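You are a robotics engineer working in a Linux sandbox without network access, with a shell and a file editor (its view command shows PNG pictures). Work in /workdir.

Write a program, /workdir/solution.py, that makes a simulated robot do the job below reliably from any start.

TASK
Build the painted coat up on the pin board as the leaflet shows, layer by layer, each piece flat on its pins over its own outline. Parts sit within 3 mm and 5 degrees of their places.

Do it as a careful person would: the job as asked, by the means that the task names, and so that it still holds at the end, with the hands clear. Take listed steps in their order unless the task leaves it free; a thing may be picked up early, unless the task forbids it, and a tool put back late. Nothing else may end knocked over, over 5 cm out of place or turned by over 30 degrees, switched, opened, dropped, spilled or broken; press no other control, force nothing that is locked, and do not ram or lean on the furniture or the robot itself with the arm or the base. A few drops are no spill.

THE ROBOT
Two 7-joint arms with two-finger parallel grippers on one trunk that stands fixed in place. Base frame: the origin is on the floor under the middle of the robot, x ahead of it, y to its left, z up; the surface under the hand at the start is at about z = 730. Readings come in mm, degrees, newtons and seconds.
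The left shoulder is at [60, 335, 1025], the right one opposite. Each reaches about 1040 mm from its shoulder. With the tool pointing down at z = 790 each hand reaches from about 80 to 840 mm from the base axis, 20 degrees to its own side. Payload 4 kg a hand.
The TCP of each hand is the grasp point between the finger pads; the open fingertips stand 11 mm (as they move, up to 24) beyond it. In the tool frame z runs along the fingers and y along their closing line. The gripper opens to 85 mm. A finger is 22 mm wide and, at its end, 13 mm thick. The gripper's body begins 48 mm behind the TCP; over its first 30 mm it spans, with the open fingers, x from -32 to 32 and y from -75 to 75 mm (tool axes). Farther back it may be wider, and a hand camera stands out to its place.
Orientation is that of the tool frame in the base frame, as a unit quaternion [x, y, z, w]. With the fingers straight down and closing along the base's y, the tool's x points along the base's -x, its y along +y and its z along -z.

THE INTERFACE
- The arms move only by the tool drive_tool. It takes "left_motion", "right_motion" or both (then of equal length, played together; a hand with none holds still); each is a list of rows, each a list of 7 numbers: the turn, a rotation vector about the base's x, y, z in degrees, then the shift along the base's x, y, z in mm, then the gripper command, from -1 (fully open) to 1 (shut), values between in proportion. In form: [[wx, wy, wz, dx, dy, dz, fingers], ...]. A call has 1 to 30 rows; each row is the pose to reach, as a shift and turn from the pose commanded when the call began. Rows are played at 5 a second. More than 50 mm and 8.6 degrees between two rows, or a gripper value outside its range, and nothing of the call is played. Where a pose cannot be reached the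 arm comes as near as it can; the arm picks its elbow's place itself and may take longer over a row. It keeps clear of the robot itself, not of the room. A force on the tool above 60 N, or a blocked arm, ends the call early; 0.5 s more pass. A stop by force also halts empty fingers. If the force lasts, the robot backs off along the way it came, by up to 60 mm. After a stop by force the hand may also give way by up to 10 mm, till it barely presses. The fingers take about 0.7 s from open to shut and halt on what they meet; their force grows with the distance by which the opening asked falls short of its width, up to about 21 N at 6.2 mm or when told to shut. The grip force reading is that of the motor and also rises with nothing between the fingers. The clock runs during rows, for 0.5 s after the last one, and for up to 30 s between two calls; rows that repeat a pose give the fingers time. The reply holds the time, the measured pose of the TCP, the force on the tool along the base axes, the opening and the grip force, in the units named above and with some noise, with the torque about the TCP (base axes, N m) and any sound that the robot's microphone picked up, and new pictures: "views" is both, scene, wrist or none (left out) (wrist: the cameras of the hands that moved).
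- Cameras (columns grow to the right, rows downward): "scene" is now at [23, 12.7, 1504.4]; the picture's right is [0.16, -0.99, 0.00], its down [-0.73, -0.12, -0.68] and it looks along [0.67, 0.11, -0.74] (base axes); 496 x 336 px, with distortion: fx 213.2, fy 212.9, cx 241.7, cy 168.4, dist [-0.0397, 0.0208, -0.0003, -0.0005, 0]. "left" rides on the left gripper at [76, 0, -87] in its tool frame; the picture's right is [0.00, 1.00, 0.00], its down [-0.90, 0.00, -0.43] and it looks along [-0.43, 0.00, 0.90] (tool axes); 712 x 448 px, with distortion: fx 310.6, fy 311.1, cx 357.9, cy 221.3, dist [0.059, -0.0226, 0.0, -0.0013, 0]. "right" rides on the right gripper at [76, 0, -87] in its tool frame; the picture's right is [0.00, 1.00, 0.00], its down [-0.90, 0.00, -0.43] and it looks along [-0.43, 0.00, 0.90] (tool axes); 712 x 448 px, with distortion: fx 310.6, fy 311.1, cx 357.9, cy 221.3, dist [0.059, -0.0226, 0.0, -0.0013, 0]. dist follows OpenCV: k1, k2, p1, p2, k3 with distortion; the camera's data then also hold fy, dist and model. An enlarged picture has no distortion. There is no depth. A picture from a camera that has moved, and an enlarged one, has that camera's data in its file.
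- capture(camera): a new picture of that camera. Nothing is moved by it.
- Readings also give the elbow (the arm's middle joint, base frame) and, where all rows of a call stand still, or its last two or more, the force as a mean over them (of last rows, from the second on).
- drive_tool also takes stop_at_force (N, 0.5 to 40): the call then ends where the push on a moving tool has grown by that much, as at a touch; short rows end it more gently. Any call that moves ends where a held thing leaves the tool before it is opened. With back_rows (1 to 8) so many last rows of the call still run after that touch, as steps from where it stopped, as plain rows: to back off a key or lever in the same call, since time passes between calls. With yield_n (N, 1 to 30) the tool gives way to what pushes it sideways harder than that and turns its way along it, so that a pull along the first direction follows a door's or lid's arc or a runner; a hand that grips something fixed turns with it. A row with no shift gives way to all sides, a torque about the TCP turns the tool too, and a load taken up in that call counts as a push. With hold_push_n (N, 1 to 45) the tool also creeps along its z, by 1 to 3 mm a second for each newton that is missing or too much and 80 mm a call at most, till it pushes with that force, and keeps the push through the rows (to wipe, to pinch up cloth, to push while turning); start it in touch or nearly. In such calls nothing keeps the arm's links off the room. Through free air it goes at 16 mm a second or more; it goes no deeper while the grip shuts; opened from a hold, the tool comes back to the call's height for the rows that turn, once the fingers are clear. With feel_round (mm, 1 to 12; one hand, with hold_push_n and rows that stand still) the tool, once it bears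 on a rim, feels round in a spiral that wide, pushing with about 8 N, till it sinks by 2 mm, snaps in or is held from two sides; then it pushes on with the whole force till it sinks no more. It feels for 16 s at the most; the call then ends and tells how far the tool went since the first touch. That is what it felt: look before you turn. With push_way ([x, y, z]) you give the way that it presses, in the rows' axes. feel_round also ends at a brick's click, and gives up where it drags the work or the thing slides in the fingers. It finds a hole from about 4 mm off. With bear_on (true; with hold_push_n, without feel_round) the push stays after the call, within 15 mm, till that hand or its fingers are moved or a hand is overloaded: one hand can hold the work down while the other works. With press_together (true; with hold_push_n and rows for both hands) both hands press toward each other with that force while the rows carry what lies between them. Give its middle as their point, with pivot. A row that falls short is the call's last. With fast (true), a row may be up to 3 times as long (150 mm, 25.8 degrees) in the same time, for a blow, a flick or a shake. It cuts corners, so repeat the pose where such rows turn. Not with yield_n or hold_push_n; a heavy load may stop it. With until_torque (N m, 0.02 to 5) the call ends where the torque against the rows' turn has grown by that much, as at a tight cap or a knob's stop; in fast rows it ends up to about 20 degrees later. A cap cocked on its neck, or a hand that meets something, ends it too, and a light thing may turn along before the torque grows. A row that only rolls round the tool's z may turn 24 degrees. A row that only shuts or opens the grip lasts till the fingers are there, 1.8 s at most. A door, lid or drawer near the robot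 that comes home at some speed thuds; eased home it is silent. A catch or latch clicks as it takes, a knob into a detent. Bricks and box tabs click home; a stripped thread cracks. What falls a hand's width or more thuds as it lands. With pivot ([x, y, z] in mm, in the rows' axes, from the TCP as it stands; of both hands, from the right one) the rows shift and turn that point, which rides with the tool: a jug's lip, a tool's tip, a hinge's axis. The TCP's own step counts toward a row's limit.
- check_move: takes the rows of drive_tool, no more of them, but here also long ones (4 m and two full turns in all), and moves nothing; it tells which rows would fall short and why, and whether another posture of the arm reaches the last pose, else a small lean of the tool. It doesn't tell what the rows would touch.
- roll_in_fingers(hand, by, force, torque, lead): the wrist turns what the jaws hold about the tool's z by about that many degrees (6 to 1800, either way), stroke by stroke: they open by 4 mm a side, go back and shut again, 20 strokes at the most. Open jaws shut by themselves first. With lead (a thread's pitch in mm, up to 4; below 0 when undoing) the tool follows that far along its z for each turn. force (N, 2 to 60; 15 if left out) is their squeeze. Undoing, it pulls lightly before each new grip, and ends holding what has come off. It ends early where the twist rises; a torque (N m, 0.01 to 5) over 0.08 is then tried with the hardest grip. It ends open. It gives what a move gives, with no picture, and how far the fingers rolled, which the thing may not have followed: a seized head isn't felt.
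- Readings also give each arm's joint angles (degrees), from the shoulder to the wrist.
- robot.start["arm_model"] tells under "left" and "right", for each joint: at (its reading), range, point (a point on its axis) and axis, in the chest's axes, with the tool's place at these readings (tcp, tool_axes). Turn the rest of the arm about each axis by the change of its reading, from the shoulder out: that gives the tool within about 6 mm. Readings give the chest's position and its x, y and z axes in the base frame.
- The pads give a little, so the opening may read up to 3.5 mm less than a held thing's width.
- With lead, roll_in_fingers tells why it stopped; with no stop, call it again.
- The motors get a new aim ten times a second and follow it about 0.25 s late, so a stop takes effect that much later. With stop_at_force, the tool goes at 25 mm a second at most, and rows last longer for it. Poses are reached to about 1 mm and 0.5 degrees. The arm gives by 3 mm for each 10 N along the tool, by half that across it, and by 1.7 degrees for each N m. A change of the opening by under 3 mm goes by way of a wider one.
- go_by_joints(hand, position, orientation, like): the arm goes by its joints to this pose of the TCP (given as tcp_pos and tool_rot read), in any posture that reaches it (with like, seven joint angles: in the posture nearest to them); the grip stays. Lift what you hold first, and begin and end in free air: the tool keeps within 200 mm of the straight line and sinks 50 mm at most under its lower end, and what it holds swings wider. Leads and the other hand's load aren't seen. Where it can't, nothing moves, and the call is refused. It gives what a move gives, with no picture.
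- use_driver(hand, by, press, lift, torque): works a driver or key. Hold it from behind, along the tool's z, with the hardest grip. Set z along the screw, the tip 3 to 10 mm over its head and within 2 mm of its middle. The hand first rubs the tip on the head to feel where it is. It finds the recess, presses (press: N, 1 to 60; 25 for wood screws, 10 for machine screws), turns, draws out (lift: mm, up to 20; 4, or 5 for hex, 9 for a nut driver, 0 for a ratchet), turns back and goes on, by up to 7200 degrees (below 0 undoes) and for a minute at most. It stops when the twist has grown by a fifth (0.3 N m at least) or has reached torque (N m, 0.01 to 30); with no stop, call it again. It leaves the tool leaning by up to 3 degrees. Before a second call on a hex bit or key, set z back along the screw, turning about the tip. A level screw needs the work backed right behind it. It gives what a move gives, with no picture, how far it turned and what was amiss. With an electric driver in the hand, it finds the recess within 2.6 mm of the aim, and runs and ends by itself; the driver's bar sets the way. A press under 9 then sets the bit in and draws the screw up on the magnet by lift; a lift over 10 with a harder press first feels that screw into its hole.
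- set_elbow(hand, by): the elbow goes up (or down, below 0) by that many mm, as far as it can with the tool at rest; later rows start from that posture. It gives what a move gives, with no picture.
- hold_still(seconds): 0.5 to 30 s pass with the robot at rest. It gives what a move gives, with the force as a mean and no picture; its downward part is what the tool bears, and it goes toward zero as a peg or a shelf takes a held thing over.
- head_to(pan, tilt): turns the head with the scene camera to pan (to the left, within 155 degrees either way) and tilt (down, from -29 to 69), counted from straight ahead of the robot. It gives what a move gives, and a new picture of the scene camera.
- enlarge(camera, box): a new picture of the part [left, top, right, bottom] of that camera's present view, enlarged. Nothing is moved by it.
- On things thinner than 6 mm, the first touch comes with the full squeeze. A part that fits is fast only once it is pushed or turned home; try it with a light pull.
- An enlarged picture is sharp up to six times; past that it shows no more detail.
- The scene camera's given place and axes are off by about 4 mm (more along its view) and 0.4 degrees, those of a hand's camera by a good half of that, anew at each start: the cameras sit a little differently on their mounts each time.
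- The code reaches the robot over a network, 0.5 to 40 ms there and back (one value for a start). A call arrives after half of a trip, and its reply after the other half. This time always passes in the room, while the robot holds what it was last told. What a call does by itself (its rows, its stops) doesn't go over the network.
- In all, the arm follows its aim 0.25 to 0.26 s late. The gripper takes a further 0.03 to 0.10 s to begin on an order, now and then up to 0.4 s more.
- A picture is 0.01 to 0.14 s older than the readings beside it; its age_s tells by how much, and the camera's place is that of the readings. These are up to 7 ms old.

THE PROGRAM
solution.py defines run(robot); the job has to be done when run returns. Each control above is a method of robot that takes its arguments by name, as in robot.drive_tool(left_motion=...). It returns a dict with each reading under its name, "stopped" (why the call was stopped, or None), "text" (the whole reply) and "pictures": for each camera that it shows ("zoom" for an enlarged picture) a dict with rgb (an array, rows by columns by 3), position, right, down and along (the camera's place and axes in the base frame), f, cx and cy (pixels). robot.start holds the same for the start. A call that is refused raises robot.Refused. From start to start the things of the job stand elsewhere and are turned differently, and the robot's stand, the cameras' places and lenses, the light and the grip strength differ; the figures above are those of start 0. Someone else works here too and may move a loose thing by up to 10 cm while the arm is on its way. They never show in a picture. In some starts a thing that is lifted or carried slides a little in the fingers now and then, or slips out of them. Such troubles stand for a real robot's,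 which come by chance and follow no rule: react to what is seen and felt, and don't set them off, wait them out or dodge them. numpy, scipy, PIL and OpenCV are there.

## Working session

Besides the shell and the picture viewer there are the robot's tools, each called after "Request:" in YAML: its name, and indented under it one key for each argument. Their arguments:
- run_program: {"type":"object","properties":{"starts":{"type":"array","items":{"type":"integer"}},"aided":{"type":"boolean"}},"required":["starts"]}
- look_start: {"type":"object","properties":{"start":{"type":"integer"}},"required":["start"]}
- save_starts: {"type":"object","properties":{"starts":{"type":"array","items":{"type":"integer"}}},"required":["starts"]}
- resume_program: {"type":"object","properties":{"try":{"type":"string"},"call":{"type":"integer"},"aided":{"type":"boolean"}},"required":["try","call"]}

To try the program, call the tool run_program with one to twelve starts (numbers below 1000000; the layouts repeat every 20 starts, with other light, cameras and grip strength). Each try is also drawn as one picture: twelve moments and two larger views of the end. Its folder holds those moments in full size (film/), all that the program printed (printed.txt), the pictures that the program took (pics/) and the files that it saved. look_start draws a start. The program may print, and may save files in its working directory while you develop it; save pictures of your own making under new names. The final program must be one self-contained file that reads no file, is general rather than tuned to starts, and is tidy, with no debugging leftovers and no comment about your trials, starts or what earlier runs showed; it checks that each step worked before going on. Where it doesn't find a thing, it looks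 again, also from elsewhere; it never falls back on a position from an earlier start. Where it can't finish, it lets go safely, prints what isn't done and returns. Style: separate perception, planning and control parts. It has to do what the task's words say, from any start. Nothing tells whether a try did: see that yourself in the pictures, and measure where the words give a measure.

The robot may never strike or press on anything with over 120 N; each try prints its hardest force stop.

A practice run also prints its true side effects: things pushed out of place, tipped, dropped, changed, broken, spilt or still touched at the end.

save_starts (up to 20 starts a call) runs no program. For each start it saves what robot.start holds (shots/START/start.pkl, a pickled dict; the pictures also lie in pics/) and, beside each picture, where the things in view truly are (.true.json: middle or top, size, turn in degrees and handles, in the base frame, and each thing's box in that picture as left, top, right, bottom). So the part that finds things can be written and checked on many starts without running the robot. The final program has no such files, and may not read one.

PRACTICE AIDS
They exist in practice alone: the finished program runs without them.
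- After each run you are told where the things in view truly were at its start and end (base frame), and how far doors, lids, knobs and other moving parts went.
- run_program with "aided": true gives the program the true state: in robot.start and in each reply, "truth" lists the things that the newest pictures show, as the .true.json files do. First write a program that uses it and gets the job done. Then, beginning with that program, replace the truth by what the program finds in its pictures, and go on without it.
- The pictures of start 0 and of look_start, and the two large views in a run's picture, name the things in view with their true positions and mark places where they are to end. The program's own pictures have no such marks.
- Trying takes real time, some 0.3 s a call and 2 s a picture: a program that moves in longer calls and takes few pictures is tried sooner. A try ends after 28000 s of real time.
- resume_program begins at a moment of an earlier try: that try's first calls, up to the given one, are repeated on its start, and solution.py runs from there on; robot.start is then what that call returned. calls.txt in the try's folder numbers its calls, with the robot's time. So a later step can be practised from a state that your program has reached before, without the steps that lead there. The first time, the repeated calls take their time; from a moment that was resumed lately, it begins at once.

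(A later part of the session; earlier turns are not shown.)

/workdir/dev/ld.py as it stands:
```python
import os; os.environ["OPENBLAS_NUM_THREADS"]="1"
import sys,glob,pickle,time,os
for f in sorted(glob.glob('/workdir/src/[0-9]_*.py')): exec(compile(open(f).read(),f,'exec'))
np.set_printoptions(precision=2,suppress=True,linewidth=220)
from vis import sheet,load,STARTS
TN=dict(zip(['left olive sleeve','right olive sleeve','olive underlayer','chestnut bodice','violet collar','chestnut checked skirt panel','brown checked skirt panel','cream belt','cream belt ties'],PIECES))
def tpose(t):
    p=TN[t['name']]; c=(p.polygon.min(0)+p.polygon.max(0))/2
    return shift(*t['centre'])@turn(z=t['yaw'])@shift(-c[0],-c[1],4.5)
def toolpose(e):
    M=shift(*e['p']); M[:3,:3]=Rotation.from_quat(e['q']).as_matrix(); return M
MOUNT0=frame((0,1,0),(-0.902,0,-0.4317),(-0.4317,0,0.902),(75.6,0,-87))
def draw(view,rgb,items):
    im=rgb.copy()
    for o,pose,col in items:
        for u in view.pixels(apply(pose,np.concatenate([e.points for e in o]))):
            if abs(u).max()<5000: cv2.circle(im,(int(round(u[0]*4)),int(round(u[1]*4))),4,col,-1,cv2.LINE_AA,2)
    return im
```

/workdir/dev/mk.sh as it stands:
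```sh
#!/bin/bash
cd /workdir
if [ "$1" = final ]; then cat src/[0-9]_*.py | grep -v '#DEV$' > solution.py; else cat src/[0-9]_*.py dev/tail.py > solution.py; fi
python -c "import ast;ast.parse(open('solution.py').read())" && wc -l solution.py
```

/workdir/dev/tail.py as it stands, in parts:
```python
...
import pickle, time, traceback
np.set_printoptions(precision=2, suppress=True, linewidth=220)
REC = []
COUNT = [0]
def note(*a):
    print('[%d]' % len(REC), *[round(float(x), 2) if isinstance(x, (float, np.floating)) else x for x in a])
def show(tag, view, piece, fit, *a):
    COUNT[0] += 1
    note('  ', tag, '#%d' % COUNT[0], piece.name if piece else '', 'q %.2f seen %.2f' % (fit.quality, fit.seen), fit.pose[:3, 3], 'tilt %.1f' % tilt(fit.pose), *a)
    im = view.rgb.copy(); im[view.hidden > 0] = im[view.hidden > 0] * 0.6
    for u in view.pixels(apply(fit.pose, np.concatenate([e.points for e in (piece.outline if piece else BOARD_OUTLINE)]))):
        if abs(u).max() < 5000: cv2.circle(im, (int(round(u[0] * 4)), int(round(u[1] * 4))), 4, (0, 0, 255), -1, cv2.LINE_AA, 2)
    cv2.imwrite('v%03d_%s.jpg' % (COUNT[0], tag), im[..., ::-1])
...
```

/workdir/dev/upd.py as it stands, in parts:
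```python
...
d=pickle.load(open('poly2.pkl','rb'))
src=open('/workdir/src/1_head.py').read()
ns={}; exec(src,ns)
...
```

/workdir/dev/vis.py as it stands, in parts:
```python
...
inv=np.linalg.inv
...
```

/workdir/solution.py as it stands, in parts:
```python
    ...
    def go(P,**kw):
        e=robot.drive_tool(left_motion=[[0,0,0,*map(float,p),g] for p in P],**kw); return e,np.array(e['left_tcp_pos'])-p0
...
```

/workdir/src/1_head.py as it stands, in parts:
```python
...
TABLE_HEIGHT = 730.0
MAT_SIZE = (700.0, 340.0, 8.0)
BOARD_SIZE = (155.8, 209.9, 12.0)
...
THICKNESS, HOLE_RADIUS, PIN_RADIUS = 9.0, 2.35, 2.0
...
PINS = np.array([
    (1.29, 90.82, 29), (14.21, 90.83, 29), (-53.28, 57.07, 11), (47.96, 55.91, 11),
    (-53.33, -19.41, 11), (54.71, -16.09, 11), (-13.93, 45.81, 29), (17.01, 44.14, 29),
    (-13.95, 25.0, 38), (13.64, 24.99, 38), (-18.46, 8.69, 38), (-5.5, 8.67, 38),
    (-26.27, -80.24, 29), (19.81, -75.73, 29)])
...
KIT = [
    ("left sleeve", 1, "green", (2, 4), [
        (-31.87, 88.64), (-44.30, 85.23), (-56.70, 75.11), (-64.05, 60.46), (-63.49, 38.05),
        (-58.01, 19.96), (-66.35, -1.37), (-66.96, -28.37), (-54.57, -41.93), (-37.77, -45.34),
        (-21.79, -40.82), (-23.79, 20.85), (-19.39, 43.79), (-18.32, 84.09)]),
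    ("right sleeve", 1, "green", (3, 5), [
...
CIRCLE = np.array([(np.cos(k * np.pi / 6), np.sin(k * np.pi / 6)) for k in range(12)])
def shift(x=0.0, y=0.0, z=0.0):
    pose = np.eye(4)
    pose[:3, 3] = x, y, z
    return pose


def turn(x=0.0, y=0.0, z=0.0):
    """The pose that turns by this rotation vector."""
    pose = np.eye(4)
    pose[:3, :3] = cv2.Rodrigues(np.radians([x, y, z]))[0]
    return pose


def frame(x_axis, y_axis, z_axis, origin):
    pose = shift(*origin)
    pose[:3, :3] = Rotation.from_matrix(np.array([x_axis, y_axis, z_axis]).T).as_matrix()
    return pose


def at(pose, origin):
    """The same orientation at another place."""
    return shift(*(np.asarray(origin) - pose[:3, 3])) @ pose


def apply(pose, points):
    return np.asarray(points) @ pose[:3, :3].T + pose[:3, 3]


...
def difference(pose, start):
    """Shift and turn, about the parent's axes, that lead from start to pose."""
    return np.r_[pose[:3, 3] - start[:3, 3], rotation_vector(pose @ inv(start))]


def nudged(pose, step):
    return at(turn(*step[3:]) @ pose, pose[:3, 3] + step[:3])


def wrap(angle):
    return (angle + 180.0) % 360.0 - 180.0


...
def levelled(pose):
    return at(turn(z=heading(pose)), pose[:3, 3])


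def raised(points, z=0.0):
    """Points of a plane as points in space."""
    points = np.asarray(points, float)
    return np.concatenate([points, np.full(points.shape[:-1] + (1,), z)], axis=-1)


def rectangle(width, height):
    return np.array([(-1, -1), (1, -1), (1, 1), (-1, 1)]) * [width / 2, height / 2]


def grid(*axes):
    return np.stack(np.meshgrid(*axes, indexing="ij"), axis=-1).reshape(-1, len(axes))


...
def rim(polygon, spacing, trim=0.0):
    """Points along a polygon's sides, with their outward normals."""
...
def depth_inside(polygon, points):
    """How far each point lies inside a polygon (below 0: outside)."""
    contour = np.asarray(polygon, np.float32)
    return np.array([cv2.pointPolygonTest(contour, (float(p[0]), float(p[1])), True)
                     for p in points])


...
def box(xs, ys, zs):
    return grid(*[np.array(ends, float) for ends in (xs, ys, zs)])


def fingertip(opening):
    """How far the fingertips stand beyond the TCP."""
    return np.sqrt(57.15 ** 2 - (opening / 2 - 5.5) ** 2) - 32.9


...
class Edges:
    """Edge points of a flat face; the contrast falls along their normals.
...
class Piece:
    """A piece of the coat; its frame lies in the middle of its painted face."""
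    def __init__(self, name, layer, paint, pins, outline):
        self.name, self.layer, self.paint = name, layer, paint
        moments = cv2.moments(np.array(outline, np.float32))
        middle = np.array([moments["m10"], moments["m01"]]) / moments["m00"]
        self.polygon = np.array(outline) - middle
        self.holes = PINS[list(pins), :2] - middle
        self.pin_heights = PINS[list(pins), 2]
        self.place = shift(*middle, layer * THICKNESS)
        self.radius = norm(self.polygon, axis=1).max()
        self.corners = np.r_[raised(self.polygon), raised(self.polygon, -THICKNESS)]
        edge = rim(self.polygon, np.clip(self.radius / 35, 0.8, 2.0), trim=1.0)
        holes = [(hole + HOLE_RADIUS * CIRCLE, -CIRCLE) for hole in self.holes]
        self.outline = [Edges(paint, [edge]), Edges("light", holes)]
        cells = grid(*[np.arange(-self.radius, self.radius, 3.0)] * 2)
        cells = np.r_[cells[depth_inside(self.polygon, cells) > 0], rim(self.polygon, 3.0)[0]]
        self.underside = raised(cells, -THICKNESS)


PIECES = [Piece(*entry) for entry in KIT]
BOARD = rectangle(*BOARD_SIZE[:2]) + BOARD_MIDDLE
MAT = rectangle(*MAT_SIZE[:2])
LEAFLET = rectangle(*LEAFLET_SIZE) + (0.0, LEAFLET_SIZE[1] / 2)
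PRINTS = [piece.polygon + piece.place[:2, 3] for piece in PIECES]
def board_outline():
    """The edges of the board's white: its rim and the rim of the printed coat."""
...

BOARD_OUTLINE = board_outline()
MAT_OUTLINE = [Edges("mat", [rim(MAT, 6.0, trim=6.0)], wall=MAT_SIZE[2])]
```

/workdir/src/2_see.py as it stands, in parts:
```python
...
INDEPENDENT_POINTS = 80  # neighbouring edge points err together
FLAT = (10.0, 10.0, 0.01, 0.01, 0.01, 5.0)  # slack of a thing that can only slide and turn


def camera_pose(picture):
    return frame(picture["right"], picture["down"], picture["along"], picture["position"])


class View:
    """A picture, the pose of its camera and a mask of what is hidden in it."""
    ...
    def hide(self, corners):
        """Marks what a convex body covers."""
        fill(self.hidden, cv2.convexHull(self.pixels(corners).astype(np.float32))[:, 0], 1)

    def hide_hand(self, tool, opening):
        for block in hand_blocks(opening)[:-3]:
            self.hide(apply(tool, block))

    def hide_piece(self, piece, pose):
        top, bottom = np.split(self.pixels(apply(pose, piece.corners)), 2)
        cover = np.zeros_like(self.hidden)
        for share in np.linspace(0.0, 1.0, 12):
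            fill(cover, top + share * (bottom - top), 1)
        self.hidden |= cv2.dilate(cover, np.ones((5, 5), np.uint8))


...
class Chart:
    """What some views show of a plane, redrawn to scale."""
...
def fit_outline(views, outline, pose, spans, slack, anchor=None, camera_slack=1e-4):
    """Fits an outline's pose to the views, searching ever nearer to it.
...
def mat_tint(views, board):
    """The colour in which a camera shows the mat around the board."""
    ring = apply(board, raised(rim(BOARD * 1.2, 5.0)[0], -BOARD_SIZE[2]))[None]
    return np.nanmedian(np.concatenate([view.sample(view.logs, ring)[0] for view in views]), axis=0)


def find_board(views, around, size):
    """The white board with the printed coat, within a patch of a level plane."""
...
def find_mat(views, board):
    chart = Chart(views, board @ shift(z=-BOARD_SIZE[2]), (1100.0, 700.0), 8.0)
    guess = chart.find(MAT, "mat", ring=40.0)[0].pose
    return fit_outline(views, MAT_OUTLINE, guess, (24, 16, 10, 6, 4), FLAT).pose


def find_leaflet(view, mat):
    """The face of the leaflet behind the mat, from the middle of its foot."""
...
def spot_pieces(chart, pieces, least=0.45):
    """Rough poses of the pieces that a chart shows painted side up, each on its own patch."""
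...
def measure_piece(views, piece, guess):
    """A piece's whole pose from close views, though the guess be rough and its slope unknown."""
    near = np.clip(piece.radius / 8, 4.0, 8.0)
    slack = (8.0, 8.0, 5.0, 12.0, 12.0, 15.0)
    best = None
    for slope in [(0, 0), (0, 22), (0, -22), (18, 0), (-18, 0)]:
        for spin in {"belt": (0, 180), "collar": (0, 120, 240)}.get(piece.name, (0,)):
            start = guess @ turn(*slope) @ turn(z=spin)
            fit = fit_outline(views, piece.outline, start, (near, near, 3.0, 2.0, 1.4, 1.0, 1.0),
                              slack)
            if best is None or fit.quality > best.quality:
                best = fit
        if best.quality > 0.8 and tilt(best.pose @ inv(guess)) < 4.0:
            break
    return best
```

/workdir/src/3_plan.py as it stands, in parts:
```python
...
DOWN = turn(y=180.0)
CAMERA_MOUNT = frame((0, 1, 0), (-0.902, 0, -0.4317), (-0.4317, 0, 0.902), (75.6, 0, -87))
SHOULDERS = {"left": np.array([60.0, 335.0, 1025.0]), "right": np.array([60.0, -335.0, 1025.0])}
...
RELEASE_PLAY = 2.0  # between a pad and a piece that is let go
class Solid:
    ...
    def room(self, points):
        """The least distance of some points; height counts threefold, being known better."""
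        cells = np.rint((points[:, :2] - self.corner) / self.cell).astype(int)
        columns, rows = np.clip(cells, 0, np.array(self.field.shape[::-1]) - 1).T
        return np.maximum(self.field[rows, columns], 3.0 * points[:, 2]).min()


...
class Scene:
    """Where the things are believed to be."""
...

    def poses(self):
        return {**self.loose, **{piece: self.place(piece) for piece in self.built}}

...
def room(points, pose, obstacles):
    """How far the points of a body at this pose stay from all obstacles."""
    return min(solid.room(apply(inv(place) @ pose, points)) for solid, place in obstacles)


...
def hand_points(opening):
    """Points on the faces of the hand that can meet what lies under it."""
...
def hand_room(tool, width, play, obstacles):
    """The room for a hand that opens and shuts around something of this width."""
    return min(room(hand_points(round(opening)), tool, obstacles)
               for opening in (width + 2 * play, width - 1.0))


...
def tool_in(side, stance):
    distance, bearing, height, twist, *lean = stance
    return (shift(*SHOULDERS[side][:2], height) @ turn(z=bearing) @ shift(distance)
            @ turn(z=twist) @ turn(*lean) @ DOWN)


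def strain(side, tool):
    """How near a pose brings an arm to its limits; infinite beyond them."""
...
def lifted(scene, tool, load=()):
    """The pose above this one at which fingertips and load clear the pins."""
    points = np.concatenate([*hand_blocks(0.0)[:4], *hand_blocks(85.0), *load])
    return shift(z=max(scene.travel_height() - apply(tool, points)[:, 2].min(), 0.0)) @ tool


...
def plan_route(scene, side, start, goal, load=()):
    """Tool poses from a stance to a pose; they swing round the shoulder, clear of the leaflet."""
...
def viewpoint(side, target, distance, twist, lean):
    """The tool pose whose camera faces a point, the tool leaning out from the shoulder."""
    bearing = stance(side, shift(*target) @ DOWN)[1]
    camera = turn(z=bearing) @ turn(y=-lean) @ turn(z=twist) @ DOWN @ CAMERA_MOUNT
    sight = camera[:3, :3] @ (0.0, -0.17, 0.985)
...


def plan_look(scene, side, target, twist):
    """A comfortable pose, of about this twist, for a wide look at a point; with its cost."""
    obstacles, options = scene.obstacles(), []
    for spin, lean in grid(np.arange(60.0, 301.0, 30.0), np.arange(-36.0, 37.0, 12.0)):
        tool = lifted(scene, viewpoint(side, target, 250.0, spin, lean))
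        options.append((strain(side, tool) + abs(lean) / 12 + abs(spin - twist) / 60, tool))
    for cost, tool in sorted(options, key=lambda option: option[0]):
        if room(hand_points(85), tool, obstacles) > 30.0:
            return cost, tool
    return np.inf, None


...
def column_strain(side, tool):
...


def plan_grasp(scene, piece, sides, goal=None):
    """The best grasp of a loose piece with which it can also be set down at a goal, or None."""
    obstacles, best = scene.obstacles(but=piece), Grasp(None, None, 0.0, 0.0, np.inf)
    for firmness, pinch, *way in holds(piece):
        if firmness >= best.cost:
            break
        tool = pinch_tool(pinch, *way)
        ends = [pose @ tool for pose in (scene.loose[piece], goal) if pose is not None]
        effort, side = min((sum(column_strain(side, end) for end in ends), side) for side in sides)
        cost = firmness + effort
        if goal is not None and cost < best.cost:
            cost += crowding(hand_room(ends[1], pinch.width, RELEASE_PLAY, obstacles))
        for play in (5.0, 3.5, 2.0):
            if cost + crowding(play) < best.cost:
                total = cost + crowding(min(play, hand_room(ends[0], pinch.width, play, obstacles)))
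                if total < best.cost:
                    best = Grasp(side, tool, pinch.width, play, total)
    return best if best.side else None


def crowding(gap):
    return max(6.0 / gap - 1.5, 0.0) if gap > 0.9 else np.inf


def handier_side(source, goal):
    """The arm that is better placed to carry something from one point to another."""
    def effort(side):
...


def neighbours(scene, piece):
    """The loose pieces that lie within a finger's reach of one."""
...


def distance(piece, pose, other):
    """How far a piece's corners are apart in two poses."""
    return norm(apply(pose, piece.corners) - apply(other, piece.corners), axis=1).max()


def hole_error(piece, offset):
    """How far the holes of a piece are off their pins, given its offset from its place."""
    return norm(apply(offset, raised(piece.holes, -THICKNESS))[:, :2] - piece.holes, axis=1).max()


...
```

```bash
cd /workdir; python - <<'EOF'
import re
def sub(f,a,b,n=1):
    s=open(f).read(); assert s.count(a)>=1,(f,a); open(f,'w').write(s.replace(a,b) if n==0 else s.replace(a,b,n))
H,S,P='src/1_head.py','src/2_see.py','src/3_plan.py'
sub(H,"""        self.pin_heights = PINS[list(pins), 2]
""","""        self.entries = PINS[list(pins), 2] - (layer - 1) * THICKNESS  # pin tips over its place
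""")
sub(H,'''BOARD_OUTLINE = board_outline()
''','''def seated_outline(piece):
    """The edges of a piece in its place that don't border on its own colour."""
    points, normals = rim(piece.polygon, np.clip(piece.radius / 35, 0.8, 2.0), trim=1.0)
    beyond = points + 2.5 * normals + piece.place[:2, 3]
    plain = np.ones(len(points), bool)
    for other, polygon in zip(PIECES[:PIECES.index(piece)], PRINTS):
        if other.paint == piece.paint:
            plain &= depth_inside(polygon, beyond) < -1.0
    return [Edges(piece.paint, [(points[plain], normals[plain])])]


BOARD_OUTLINE = board_outline()
''')
sub(S,'''FLAT = (10.0, 10.0, 0.01, 0.01, 0.01, 5.0)  # slack of a thing that can only slide and turn
''','''SURE = 0.6  # the least quality of a fit that is acted on

# How far the shift and the turn of a thing may be from what is expected.
FLAT = (10.0, 10.0, 0.01, 0.01, 0.01, 5.0)
LOOSE = (8.0, 8.0, 5.0, 12.0, 12.0, 15.0)
STEADY = (10.0, 10.0, 0.08, 0.1, 0.1, 5.0)
PINNED = (0.15, 0.15, 4.0, 1.0, 1.0, 0.3)
UNMOVED = (0.5, 0.5, 0.08, 0.03, 0.03, 0.2)
''')
sub(S,'''    slack = (8.0, 8.0, 5.0, 12.0, 12.0, 15.0)
''','')
sub(S,'''                              slack)
            if best''','''                              LOOSE)
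            if best''')
open(S,'a').write('''

def steadied(view, piece, fit, anchor):
    """Prefers the height and slope of an anchor, since one view tells little of these."""
    firm = fit_outline([view], piece.outline, fit.pose, (1.4, 1.0, 1.0), STEADY, anchor)
    note('      steadied', fit.quality, firm.quality, difference(fit.pose, firm.pose))  #DEV
    agree = firm.quality > fit.quality - 0.08 and distance(piece, firm.pose, fit.pose) < 3.0
    return firm if agree else fit
''')
s=open(P).read()
i=s.index('def distance(piece'); dist=s[i:s.index('def hole_error')]
s=s[:i]
s=s.replace('''def plan_grasp(scene, piece, sides, goal=None):
    """The best grasp of a loose piece with which it can also be set down at a goal, or None."""''','''def plan_grasp(scene, piece, sides, goal=None, failed=()):
    """The best grasp of a loose piece with which it can also be set down at a goal, or None."""''')
s=s.replace('''        cost = firmness + effort
''','''        cost = firmness + effort + 2.0 * sum(gap(tool, other) < 12.0 for other in failed)
''')
s=s.replace('''def crowding(gap):
    return max(6.0 / gap - 1.5, 0.0) if gap > 0.9 else np.inf''','''def crowding(space):
    return max(6.0 / space - 1.5, 0.0) if space > 0.9 else np.inf''')
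s+='''def plan_rest(scene, side, load):
    """The tool pose that lays a held piece on a free part of the mat, or None."""
    piece, obstacles = load.piece, scene.obstacles()
    options = []
    for x, y, spin in grid(np.arange(-300.0, 301.0, 25.0), np.arange(-125.0, 126.0, 25.0),
                           np.arange(0.0, 360.0, 45.0)):
        pose = scene.mat @ shift(x, y, THICKNESS) @ turn(z=spin)
        offset = difference(pose, scene.board)
        cost = strain(side, pose @ inv(load.pose)) + norm(offset[:2]) / 100 + abs(offset[5]) / 90
        options.append((cost, pose))
    best_cost, best = np.inf, None
    for cost, pose in sorted(options, key=lambda option: option[0]):
        if cost >= best_cost:
            break
        if depth_inside(MAT, apply(inv(scene.mat) @ pose, piece.corners)).min() > 0.0:
            tool = pose @ inv(load.pose)
            cost += crowding(min(room(piece.underside, pose, obstacles[2:]) / 6,
                                 hand_room(tool, load.width, 5.0, obstacles[2:])))
            if cost < best_cost:
                best_cost, best = cost, tool
    return best


def plan_probes(piece, entry):
    """Ever wider moves of a piece that rests on pin tips, in short runs.

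    A piece that is on higher pins already swings about those; else it spirals.
    """
    threaded, waiting = piece.holes[piece.entries > entry], piece.holes[piece.entries == entry]
    phases = np.radians(np.arange(45.0, 1801.0, 45.0))
    reach = np.linspace(0.8, 2.8, len(phases))
    xs, ys = reach * np.cos(phases), reach * np.sin(phases)
    if len(threaded):
        pivot = threaded.mean(axis=0)
        swings = np.degrees(1.3 * ys / norm(waiting - pivot, axis=1).max())
        moves = [shift(*pivot + 0.3 * x * CIRCLE[k // 8 * 3 % 12]) @ turn(z=swing) @ shift(*-pivot)
                 for k, (x, swing) in enumerate(zip(xs, swings))]
    else:
        moves = [shift(x, y) for x, y in zip(xs, ys)]
    return [moves[k:k + 4] for k in range(0, len(moves), 4)]


def plan_press(scene, piece, side):
    """The pose at which shut fingers bear on a threaded piece, near its pins; or None."""
    pose, obstacles = scene.loose[piece], scene.obstacles(but=piece)
    spots = piece.underside[:, :2]
    for spot in spots[np.argsort(norm(spots - piece.holes.mean(axis=0), axis=1))][:400:2]:
        for spin in (0.0, 90.0, 180.0, 270.0):
            tool = shift(*spot, fingertip(0.0)) @ turn(z=spin) @ DOWN
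            if (column_strain(side, pose @ tool) < 2.0
                    and room(hand_points(0), scene.place(piece) @ shift(z=1.0) @ tool, obstacles) > 2.0):
                return levelled(pose) @ tool
    return None


def hole_error(piece, offset):
    """How far the holes of a piece are off their pins, given its offset from its place."""
    return norm(apply(offset, raised(piece.holes, -THICKNESS))[:, :2] - piece.holes, axis=1).max()


def hole_heights(piece, offset):
    return apply(offset, raised(piece.holes))[:, 2]


def next_entry(piece, offset):
    """The height of the highest pin tips that a piece has yet to pass, or 0."""
    return piece.entries[hole_heights(piece, offset) > piece.entries - 3.0].max(initial=0.0)


def is_threaded(piece, offset):
    return hole_error(piece, offset) < 2.5 and not next_entry(piece, offset)


def is_seated(piece, offset):
    return distance(piece, offset, np.eye(4)) < 2.5
'''
open(P,'w').write(s)
sub(H,'''def wrap(angle):''','''def gap(pose, other):
    """How far two poses are apart, a degree counting as about a millimetre."""
    step = difference(pose, other)
    return norm(step[:3]) + 50.0 * np.radians(norm(step[3:]))


def wrap(angle):''')
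sub(H,'''PIECES = [Piece(*entry) for entry in KIT]''',dist+'''PIECES = [Piece(*entry) for entry in KIT]''')
EOF
cat > src/4_do.py <<'EOF'


# ----------------------------------------------------------------------------
# Control
# ----------------------------------------------------------------------------

ATTEMPTS = 12
FULL_OPENING = 85.0
LIGHT_PUSH, FIRM_PUSH = 2.5, 5.0  # newtons; more turns a piece in the fingers


class Trouble(Exception):
    """A step did not work."""


def zoom(robot, camera, finder, points):
    """An enlarged picture of what lies around some points; finder is the camera's whole view."""
    pixels, size = finder.pixels(points), np.array(finder.hidden.shape[::-1])
    low = np.clip(pixels.min(axis=0) - 6, 0, size - 40).astype(int)
    high = np.clip(pixels.max(axis=0) + 6, low + 40, size).astype(int)
    return robot.enlarge(camera=camera, box=[*low.tolist(), *high.tolist()])["pictures"]["zoom"]


def around(piece, pose, margin):
    """The corners of a piece's surroundings."""
    low, high = piece.polygon.min(axis=0) - margin, piece.polygon.max(axis=0) + margin
    return apply(pose, box(*zip(low, high), (0.0, -THICKNESS)))


class Load:
    """A piece in a hand; the anchor is its pose there as touch has told it."""

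    def __init__(self, piece, width, pose):
        self.piece, self.width = piece, width
        self.pose = self.anchor = pose


class Arm:
    """An arm with its gripper and its camera."""

    def __init__(self, robot, side):
        self.robot, self.side = robot, side
        self.sign = 1.0 if side == "left" else -1.0
        self.offset = np.zeros(3)  # from the arm's readings to the common frame
        self.read(robot.start)
        self.aim, self.asked, self.parked, self.load = self.tool, FULL_OPENING, False, None
        picture = robot.start["pictures"][side]
        self.finder = View(picture, camera_pose(picture))
        self.camera_offset = (self.tool @ CAMERA_MOUNT)[:3, 3] - picture["position"]
        self.camera_error, self.tint = np.eye(4), np.zeros(3)

    def read(self, reply):
        self.tool = shift(*(self.offset + reply[self.side + "_tcp_pos"]))
        self.tool[:3, :3] = Rotation.from_quat(reply[self.side + "_tool_rot"]).as_matrix()
        self.opening = reply[self.side + "_gripper_width"]
        self.last_joint = reply[self.side + "_joint angles"][6]

    def stance(self):
        """The present stance, its twist counted as the last joint is wound."""
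        now = stance(self.side, self.tool)
        now[3] += 360.0 * round((180.0 - self.sign * self.last_joint - now[3]) / 360.0)
        return now

    def holds(self):
        return self.load is not None and self.opening > self.asked + 2.5

    def cargo(self):
        """The corners of what the hand holds, in the tool frame."""
        return [apply(self.load.pose, self.load.piece.corners)] if self.load else []

    def play(self, tools, **options):
        """Plays up to 30 poses; tells whether it got through them."""
        fingers = float(np.clip(1.0 - 2.0 * self.asked / FULL_OPENING, -1.0, 1.0))
        rows = [[*np.roll(difference(tool, self.aim), 3).tolist(), fingers] for tool in tools]
        try:
            reply = self.robot.drive_tool(**{self.side + "_motion": rows}, **options)
        except self.robot.Refused as refusal:
            raise Trouble(f"a move was refused: {refusal}") from refusal
        self.read(reply)
        self.aim, self.parked = self.tool if reply["stopped"] else tools[-1], False
        if reply["stopped"]: note('stopped', reply["stopped"][:90], reply[self.side + "_ft_force"], self.tool[:3, 3])  #DEV
        if self.load and not self.holds():
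            raise Trouble("it slipped out of the fingers")
        return not reply["stopped"]

    def drive(self, tools, guard=None):
        """Passes through some poses; tells whether it got through without a touch.

        The arm moves in small jerks, so half of what it misses by is put down to chance.
        """
        options = {"stop_at_force": guard} if guard else {}
        if not all(self.play(tools[k:k + 30], **options) for k in range(0, len(tools), 30)):
            return False
        self.aim = nudged(self.aim, 0.5 * difference(self.tool, self.aim))
        return True

    def glide(self, goal, step=15.0, guard=None):
        """Goes straight to a pose."""
        way = difference(goal, self.aim)
        count = int(max(norm(way[:3]) / step, norm(way[3:]) / 4.0)) + 1
        return self.drive([nudged(self.aim, way * (k + 1) / count) for k in range(count)], guard)

    def settle(self, goal, lever=30.0):
        """Tries a few times to stand right over a pose, also with what reaches out so far."""
        for _ in range(5):
            way = difference(goal, self.tool)
            if norm(way[:2]) + lever * np.radians(abs(way[5])) < 0.65 and gap(goal, self.tool) < 2.0:
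                break
            self.glide(goal)
        note('   settle', difference(goal, self.tool), _)  #DEV

    def press(self, tools, force):
        """Bears down with a force while it passes over some poses."""
        self.play([at(tool, (*tool[:2, 3], self.aim[2, 3])) for tool in tools],
                  hold_push_n=force, push_way=[0.0, 0.0, -1.0])
        self.aim = at(self.aim, (*self.aim[:2, 3], self.tool[2, 3] - 1.0))

    def sink(self, force):
        """Goes down until it bears on something."""
        for _ in range(8):
            height = self.tool[2, 3]
            self.press([self.aim] * 8, force)
            note('      sink', self.tool[:3, 3])  #DEV
            if self.tool[2, 3] > height - 1.5:
                break

    def travel(self, scene, goal):
        self.aim = self.tool
        if not self.drive(plan_route(scene, self.side, self.stance(), goal, self.cargo())):
            raise Trouble(f"the {self.side} arm was stopped on its way")
        if gap(goal, self.tool) > 12.0:
            raise Trouble(f"the {self.side} arm fell short")

    def hover(self, scene, goal):
        self.travel(scene, lifted(scene, goal, self.cargo()))

    def rise(self, scene):
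        """Goes straight up to the height for travel, slowly at first."""
        top = lifted(scene, self.tool, self.cargo())
        way = top[2, 3] - self.tool[2, 3]
        self.drive([at(top, top[:3, 3] - (0.0, 0.0, way * (1.0 - share ** 2)))
                    for share in np.linspace(0.0, 1.0, int(way / 7.0) + 2)[1:]])

    def park(self, scene):
        if not self.parked:
            self.travel(scene, tool_in(self.side, (390.0, 35.0 * self.sign, 980.0, 180.0, 0, 0)))
            self.parked = True

    def grip(self, opening):
        self.asked = float(np.clip(opening, 0.0, FULL_OPENING))
        self.play([self.aim] * 3)

    def release(self, play):
        """Lets go of the load and gives the pose in which that was left."""
        load, self.load = self.load, None
        pose = self.tool @ load.pose
        self.grip(load.width + 2 * play)
        return pose

    def look(self, around=None):
        """A view from the hand: the whole one, or enlarged around some points."""
        if around is None:
            picture = self.robot.capture(camera=self.side)["pictures"][self.side]
        else:
            self.finder.pose = self.tool @ CAMERA_MOUNT @ self.camera_error
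            picture = zoom(self.robot, self.side, self.finder, around)
        pose = shift(*(self.offset + self.camera_offset)) @ camera_pose(picture) @ self.camera_error
        view = View(picture, pose, self.tint)
        view.hide_hand(self.tool, self.opening)
        view.rgb = picture["rgb"]  #DEV
        return view


class Lookout:
    """Moves the cameras and keeps the scene up to date."""

    def __init__(self, robot):
        self.robot, self.scene = robot, Scene()
        self.arms = {side: Arm(robot, side) for side in SHOULDERS}
        self.head_error = np.eye(4)  # from the head camera's frame to the common one

    def use(self, side):
        """Makes way for an arm."""
        for arm in self.arms.values():
            if arm.side != side:
                arm.park(self.scene)
        return self.arms.get(side)

    def visit(self, target, twist=None, side=None):
        """Brings a hand's camera over a point, and gives that arm."""
        scene = self.scene
        arm = self.use(side or handier_side(target, scene.board[:3, 3]))
        tool = plan_look(scene, arm.side, target, twist or arm.stance()[3])
        if tool is None:
            raise Trouble("there is no place to look from")
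        arm.travel(scene, tool)
        return arm

    def hide_fixtures(self, view):
        scene = self.scene
        view.hide(apply(scene.board, np.r_[raised(BOARD), raised(BOARD, -BOARD_SIZE[2])]))
        view.hide(apply(scene.leaflet, raised(LEAFLET)))
        for piece in scene.built:
            view.hide_piece(piece, scene.place(piece))

    def survey(self):
        """Finds board, mat, leaflet and loose pieces with the head camera."""
        scene = self.scene
        self.use(None)
        picture = self.robot.head_to(pan=0.0, tilt=55.0)["pictures"]["scene"]
        whole = View(picture, self.head_error @ camera_pose(picture))
        height = TABLE_HEIGHT + MAT_SIZE[2] + BOARD_SIZE[2]
        if scene.board is None:
            scene.board = find_board([whole], (520.0, 0.0, height), (800.0, 1200.0)).pose
        x, y = scene.board[:2, 3]
        pictures = [zoom(self.robot, "scene", whole,
                         raised(rectangle(500.0, 350.0)) + (x + 10.0, y + side, height - 8.0))
                    for side in (0.0, -345.0, 345.0)]
        middle = View(pictures[0], self.head_error @ camera_pose(pictures[0]))
        tint = mat_tint([middle], scene.board)
        tiles = [View(tile, self.head_error @ camera_pose(tile), tint) for tile in pictures]
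        if scene.mat is None:
            scene.board = fit_outline([middle], BOARD_OUTLINE, scene.board, (8, 5, 3), FLAT).pose
            scene.mat = find_mat(tiles, scene.board)
            scene.leaflet = find_leaflet(whole, scene.mat)
        for tile in tiles:
            self.hide_fixtures(tile)
        chart = Chart(tiles, scene.mat @ shift(z=THICKNESS), (1100.0, 560.0), 1.5)
        found = spot_pieces(chart, scene.wanting(), 0.25)
        scene.loose = {piece: match.pose for piece, match in found.items()}
        note('survey', {p.name: round(m.score, 2) for p, m in found.items()})  #DEV

    def calibrate(self, side):
        """Finds how a hand's camera sits, and gives the board's pose as that arm sees it."""
        scene, arm = self.scene, self.use(side)
        middle, views = scene.board[:3, 3], []
        inward = np.r_[SHOULDERS[side][:2] - middle[:2], 0.0]
        for twist, lean, nearer in ((60, 0, 80.0), (140, 22, 0.0), (220, 22, 0.0), (300, 0, 80.0)):
            target = middle + nearer * inward / norm(inward)
            arm.travel(scene, viewpoint(side, target, 245.0, twist, lean))
            views.append(arm.look(apply(scene.board, raised(BOARD * 1.25))))
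        given = views[0].pose
        fit = fit_outline(views, BOARD_OUTLINE, scene.board, (20, 12, 8, 5, 3, 2, 1.2, 1, 1),
                          (15.0, 15.0, 5.0, 0.5, 0.5, 3.0), camera_slack=(3, 3, 4, 0.4, 0.4, 0.4))
        if fit.quality < 0.5:
            raise Trouble("the board was not found")
        arm.camera_error = arm.camera_error @ inv(given) @ views[0].pose
        arm.tint = arm.tint + mat_tint(views, fit.pose)
        note('calibrated', side, fit.quality, difference(arm.camera_error, np.eye(4)), difference(fit.pose, shift() @ turn(z=-90)))  #DEV
        return levelled(fit.pose)

    def prepare(self):
        """Brings the head camera and both hands into one frame, that of the right arm."""
        scene = self.scene
        self.survey()
        left, right = self.calibrate("left"), self.calibrate("right")
        self.arms["left"].offset = right[:3, 3] - left[:3, 3]
        self.arms["left"].tool[:3, 3] += self.arms["left"].offset
        self.head_error = shift(*(right[:3, 3] - scene.board[:3, 3]))
        scene.board, scene.mat = right, self.head_error @ scene.mat
        scene.leaflet = self.head_error @ scene.leaflet
        scene.loose = {piece: self.head_error @ pose for piece, pose in scene.loose.items()}

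    def sight_board(self, arm):
        """Renews the board's pose as a hand sees it past the pieces."""
        scene = self.scene
        view = arm.look(apply(scene.board, raised(BOARD * 1.15)))
        for piece, pose in scene.poses().items():
            view.hide_piece(piece, pose)
        if arm.load:
            view.hide_piece(arm.load.piece, arm.tool @ arm.load.pose)
        for spans, slack in (((3, 2, 1.2, 1), UNMOVED), ((14, 10, 7, 5, 3, 2, 1.2, 1), STEADY)):
            fit = fit_outline([view], BOARD_OUTLINE, scene.board, spans, slack)
            show('board', view, None, fit, difference(fit.pose, scene.board))  #DEV
            if fit.quality > SURE:
                scene.board = at(levelled(fit.pose), (*fit.pose[:2, 3], scene.board[2, 3]))
                return
        raise Trouble("the board was not where it had been seen")

    def look_over(self, arm, piece):
        """Renews the places of what lies around a piece; gives where that seems to be."""
        scene, view = self.scene, arm.look()
        self.hide_fixtures(view)
        plane = at(scene.mat, (*scene.loose[piece][:2, 3], scene.mat[2, 3] + THICKNESS))
        found = spot_pieces(Chart([view], plane, (440.0, 440.0), 1.5), scene.wanting(), 0.3)
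        guesses = [scene.loose[piece]]
        if piece in found:
            guesses.insert(0 if found[piece].score > SURE else 1, found[piece].pose)
        scene.loose.update({other: match.pose for other, match in found.items()
                            if match.score > SURE})
        note('look_over', {p.name: round(m.score, 2) for p, m in found.items()})  #DEV
        for other, pose in scene.loose.items():
            view.hide_piece(other, pose)
        scene.mat = fit_outline([view], MAT_OUTLINE, scene.mat, (10, 6, 3),
                                (4.0, 4.0, 0.01, 0.01, 0.01, 0.5)).pose
        return guesses

    def measure(self, arm, piece, guess):
        """Renews a loose piece's pose from a close view; tells whether that worked."""
        view = arm.look(around(piece, guess, 12.0))
        fit = measure_piece([view], piece, guess)
        fit = steadied(view, piece, fit, self.scene.flat_near(fit.pose))
        show('measure', view, piece, fit)  #DEV
        if fit.quality > SURE:
            self.scene.loose[piece] = fit.pose
        return fit.quality > SURE

    def locate(self, piece, twist):
        """Measures a piece and its neighbours with the handier arm, and gives that arm."""
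        scene = self.scene
        if piece not in scene.loose:
            self.survey()
        if piece not in scene.loose:
            raise Trouble("it was not found")
        arm = self.visit(scene.loose[piece][:3, 3], twist)
        if not any(self.measure(arm, piece, guess) for guess in self.look_over(arm, piece)):
            del scene.loose[piece]
            raise Trouble("it was not seen clearly")
        for other in neighbours(scene, piece):
            self.measure(arm, other, scene.loose[other])
        return arm

    def in_hand(self, arm):
        """Measures anew how a piece lies in the hand."""
        load = arm.load
        piece, guess = load.piece, arm.tool @ load.pose
        view = arm.look(around(piece, guess, 8.0))
        free = fit_outline([view], piece.outline, guess, (3.0, 2.0, 1.4, 1.0, 1.0), LOOSE)
        if free.quality < SURE:
            free = max(free, measure_piece([view], piece, guess), key=lambda fit: fit.quality)
        fit = steadied(view, piece, free, arm.tool @ load.anchor)
        show('in_hand', view, piece, fit, difference(fit.pose, guess), arm.opening, 'SLID' * (fit is free))  #DEV
        if fit.quality < 0.35:
            raise Trouble("it was not seen in the hand")
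        load.pose = inv(arm.tool) @ fit.pose
        if fit is free:
            load.anchor = load.pose

    def inspect(self, arm, piece):
        """Measures how a piece sits on its pins, from several sides if need be."""
        scene = self.scene
        for twist in (None, 90.0, 270.0, 180.0):
            self.visit(scene.board[:3, 3], twist, arm.side)
            self.sight_board(arm)
            place = scene.place(piece)
            view = arm.look(around(piece, place, 12.0))
            fits = [fit_outline([view], seated_outline(piece), place @ shift(z=height),
                                (3.0, 2.0, 1.4, 1.0, 1.0), PINNED) for height in (0.0, 5.0)]
            fit = max(fits, key=lambda fit: fit.quality)
            show('placed', view, piece, fit, difference(fit.pose, place), distance(piece, fit.pose, place))  #DEV
            if fit.quality > 0.5:
                scene.loose[piece] = fit.pose
                return
        del scene.loose[piece]
        raise Trouble("it was not seen on its pins")


class Builder:
    """Brings the pieces to their places."""

    def __init__(self, robot):
        self.lookout = Lookout(robot)
        self.scene, self.arms = self.lookout.scene, self.lookout.arms
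        self.tried = {piece: [] for piece in PIECES}

    def pick(self, piece, grasp):
        """Takes a loose piece, and gives the arm that holds it."""
        scene, arm = self.scene, self.lookout.use(grasp.side)
        note('grasp', grasp.side, grasp.width, grasp.play, grasp.cost, stance(grasp.side, scene.loose[piece] @ grasp.tool), stance(grasp.side, scene.place(piece) @ grasp.tool))  #DEV
        arm.asked = grasp.width + 2 * grasp.play
        expected = scene.loose[piece]
        arm.hover(scene, expected @ grasp.tool)
        if (not self.lookout.measure(arm, piece, expected)
                or distance(piece, scene.loose[piece], expected) > 5.0):
            raise Trouble("it was not where it had been seen")
        self.tried[piece].append(grasp.tool)
        goal = scene.loose[piece] @ grasp.tool
        above = shift(z=14.0) @ goal
        if not arm.glide(above, 4.0, guard=5.0):
            raise Trouble("the hand met something above it")
        arm.settle(above)
        if not arm.glide(goal, 1.5, guard=4.0) and gap(goal, arm.tool) > 3.0:
            raise Trouble("a finger met something beside it")
        note('   at grasp', difference(goal, arm.tool), arm.opening)  #DEV
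        arm.grip(grasp.width - 10.0)
        note('   gripped', grasp.width, arm.opening)  #DEV
        if not grasp.width - 4.0 < arm.opening < grasp.width + 2.5:
            arm.grip(max(grasp.width, arm.opening) + 2 * grasp.play)
            raise Trouble("the fingers missed it")
        arm.load = Load(piece, grasp.width, inv(arm.tool) @ scene.loose.pop(piece))
        arm.rise(scene)
        self.lookout.in_hand(arm)
        return arm

    def lay_down(self, arm):
        """Puts what a hand holds on a free part of the mat."""
        scene, piece = self.scene, arm.load.piece
        goal = plan_rest(scene, arm.side, arm.load)
        if goal is None:
            raise Trouble("there is no room to lay it down")
        arm.hover(scene, goal)
        arm.glide(shift(z=4.0) @ goal, 4.0, guard=4.0)
        arm.sink(LIGHT_PUSH)
        scene.loose[piece] = arm.release(4.0)
        arm.rise(scene)

    def offset(self, arm):
        """A held piece's pose, counted from its place."""
        return inv(self.scene.place(arm.load.piece)) @ arm.tool @ arm.load.pose

    def over(self, arm, height=0.0, move=np.eye(4)):
        """The tool pose that holds a piece over its place."""
        return self.scene.place(arm.load.piece) @ move @ shift(z=height) @ inv(arm.load.pose)

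    def sight(self, arm):
        self.lookout.in_hand(arm)
        self.lookout.sight_board(arm)

    def probe(self, arm, entry):
        """Moves a piece about on the tips of its pins; tells whether it sank past them."""
        piece = arm.load.piece
        for moves in plan_probes(piece, entry):
            arm.press([self.over(arm, move=move) for move in moves], LIGHT_PUSH)
            note('      probe', difference(self.offset(arm), np.eye(4)))  #DEV
            if next_entry(piece, self.offset(arm)) < entry:
                arm.press([arm.tool], LIGHT_PUSH)
                arm.sink(LIGHT_PUSH)
                return True
        return False

    def thread(self, arm):
        """Brings a held piece onto all of its pins."""
        load, piece = arm.load, arm.load.piece
        entry = piece.entries.max()
        arm.hover(self.scene, self.over(arm))
        self.sight(arm)
        arm.glide(lifted(self.scene, self.over(arm), arm.cargo()))
        if not arm.glide(self.over(arm, entry + 3.0), 3.0, guard=5.0):
            raise Trouble("it met something above its pins")
        for _ in range(4):
            self.sight(arm)
            arm.settle(self.over(arm, entry + 2.5), piece.radius)
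            note('   ready', entry, hole_error(piece, self.offset(arm)))  #DEV
            arm.sink(LIGHT_PUSH)
            while entry := next_entry(piece, self.offset(arm)):
                note('   STALL', piece.name, _, entry, hole_heights(piece, self.offset(arm)).max())  #DEV
                if not self.probe(arm, entry):
                    break
            else:
                return
            error = hole_heights(piece, self.offset(arm)).max() - (entry - 0.4)
            if abs(error) < 2.5:
                load.anchor = inv(arm.tool) @ shift(z=-error) @ arm.tool @ load.pose
            arm.glide(self.over(arm, entry + 2.5), 1.0)
        raise Trouble("it would not go on its pins")

    def seat(self, arm):
        """Eases a threaded piece down to the layer below, and lets go."""
        piece = arm.load.piece
        for _ in range(3):
            note('   DOWN', piece.name, _, difference(self.offset(arm), np.eye(4)))  #DEV
            if hole_heights(piece, self.offset(arm)).max() < 1.5:
                break
            self.lookout.in_hand(arm)
            arm.press([self.over(arm, move=shift(*0.6 * spot)) for spot in CIRCLE], FIRM_PUSH)
            arm.sink(FIRM_PUSH)
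        arm.release(RELEASE_PLAY)
        self.scene.loose[piece] = self.scene.place(piece)
        arm.rise(self.scene)

    def press_home(self, arm, piece):
        """Pushes a piece that hangs on its pins down with shut fingers."""
        goal = plan_press(self.scene, piece, arm.side)
        if goal is None:
            raise Trouble("there is no room to press it down")
        arm.asked = 0.0
        arm.hover(self.scene, goal)
        arm.glide(shift(z=5.0) @ goal, 4.0, guard=4.0)
        arm.sink(FIRM_PUSH)
        arm.rise(self.scene)

    def fetch(self, piece, arm):
        """Takes a piece to its place or, if that can't be done in one go, to a handier spot."""
        scene, place, tried = self.scene, self.scene.place(piece), self.tried[piece]
        grasp = (plan_grasp(scene, piece, [arm.side], place, tried)
                 or plan_grasp(scene, piece, SHOULDERS, place, tried))
        if grasp:
            arm = self.pick(piece, grasp)
            self.thread(arm)
            self.seat(arm)
            return arm
        for other in [piece, *neighbours(scene, piece)]:
            grasp = plan_grasp(scene, other, SHOULDERS, None, self.tried[other])
            if grasp:
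                self.lay_down(self.pick(other, grasp))
                return arm
        raise Trouble("there is no room to take it")

    def advance(self, piece, attempt):
        """Takes a piece a step further; tells whether it is in its place."""
        scene = self.scene
        arm = self.lookout.locate(piece, (180.0, 90.0, 270.0)[attempt % 3])
        if not is_threaded(piece, scene.offset(piece)):
            arm = self.fetch(piece, arm)
        for _ in range(3):
            if not is_threaded(piece, scene.offset(piece)):
                return False
            self.lookout.inspect(arm, piece)
            if is_seated(piece, scene.offset(piece)):
                return True
            self.press_home(arm, piece)
        return False

    def recover(self):
        """Brings both hands up, empty."""
        for arm in self.arms.values():
            if not arm.holds():
                arm.load = None
            if not arm.parked:
                arm.rise(self.scene)
            if arm.load:
                self.lay_down(arm)

    def build(self, piece):
        for attempt in range(ATTEMPTS):
            note('=====', piece.name, attempt)  #DEV
            try:
                self.recover()
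                if self.advance(piece, attempt):
                    del self.scene.loose[piece]
                    self.scene.built.append(piece)
                    return True
            except Trouble as trouble:
                print(f"{piece.name}: {trouble}")
                note('TROUBLE', piece.name, trouble)  #DEV
        return False

    def work(self):
        self.lookout.prepare()
        for piece in PIECES:
            if not self.build(piece):
                break
        self.recover()
        self.lookout.use(None)
        print("Not built:", [piece.name for piece in self.scene.wanting()])


def run(robot):
    Builder(robot).work()
EOF
python - <<'EOF'
def sub(f,a,b,n=1):
    s=open(f).read(); assert s.count(a)>=1,(f,a); open(f,'w').write(s.replace(a,b) if n==0 else s.replace(a,b,n))
P='/workdir/src/3_plan.py'
sub(P,'''    def poses(self):''','''    def offset(self, piece):
        """A loose piece's pose, counted from its place."""
        return inv(self.place(piece)) @ self.loose[piece]

    def wanting(self):
        return [piece for piece in PIECES if piece not in self.built]

    def flat_near(self, pose):
        """A piece's pose if it lay flat on the mat or on the table, whichever is nearer."""
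        levels = self.mat[2, 3] + THICKNESS - np.array([0.0, MAT_SIZE[2]])
        return at(levelled(pose), (*pose[:2, 3], levels[abs(levels - pose[2, 3]).argmin()]))

    def poses(self):''')
sub(P,'''for a wide look at a point; with its cost."""''','''for a wide look at a point; or None."""''')
sub(P,'''    for cost, tool in sorted(options, key=lambda option: option[0]):
        if room(hand_points(85), tool, obstacles) > 30.0:
            return cost, tool
    return np.inf, None''','''    for cost, tool in sorted(options, key=lambda option: option[0]):
        if cost < np.inf and room(hand_points(85), tool, obstacles) > 30.0:
            return tool
    return None''')
T='/workdir/dev/tail.py'
sub(T,'''def note(*a):
    print('[%d]' % len(REC), *[round(float(x), 2) if isinstance(x, (float, np.floating)) else x for x in a])''','''LOG = []
def note(*a):
    if not LOG: LOG.append(open('log.txt', 'w', buffering=1))
    print('[%d]' % len(REC), *[round(float(x), 2) if isinstance(x, (float, np.floating)) else x for x in a], file=LOG[0])''')
sub('/workdir/dev/ld.py',"np.set_printoptions","note=lambda *a:None; show=note\nnp.set_printoptions")
EOF
dev/mk.sh; df -h /workdir | tail -1; du -sh runs
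```

```text
1549 solution.py
/dev/vda        252G  3.1G   79G   4% /
1.3G	runs
```

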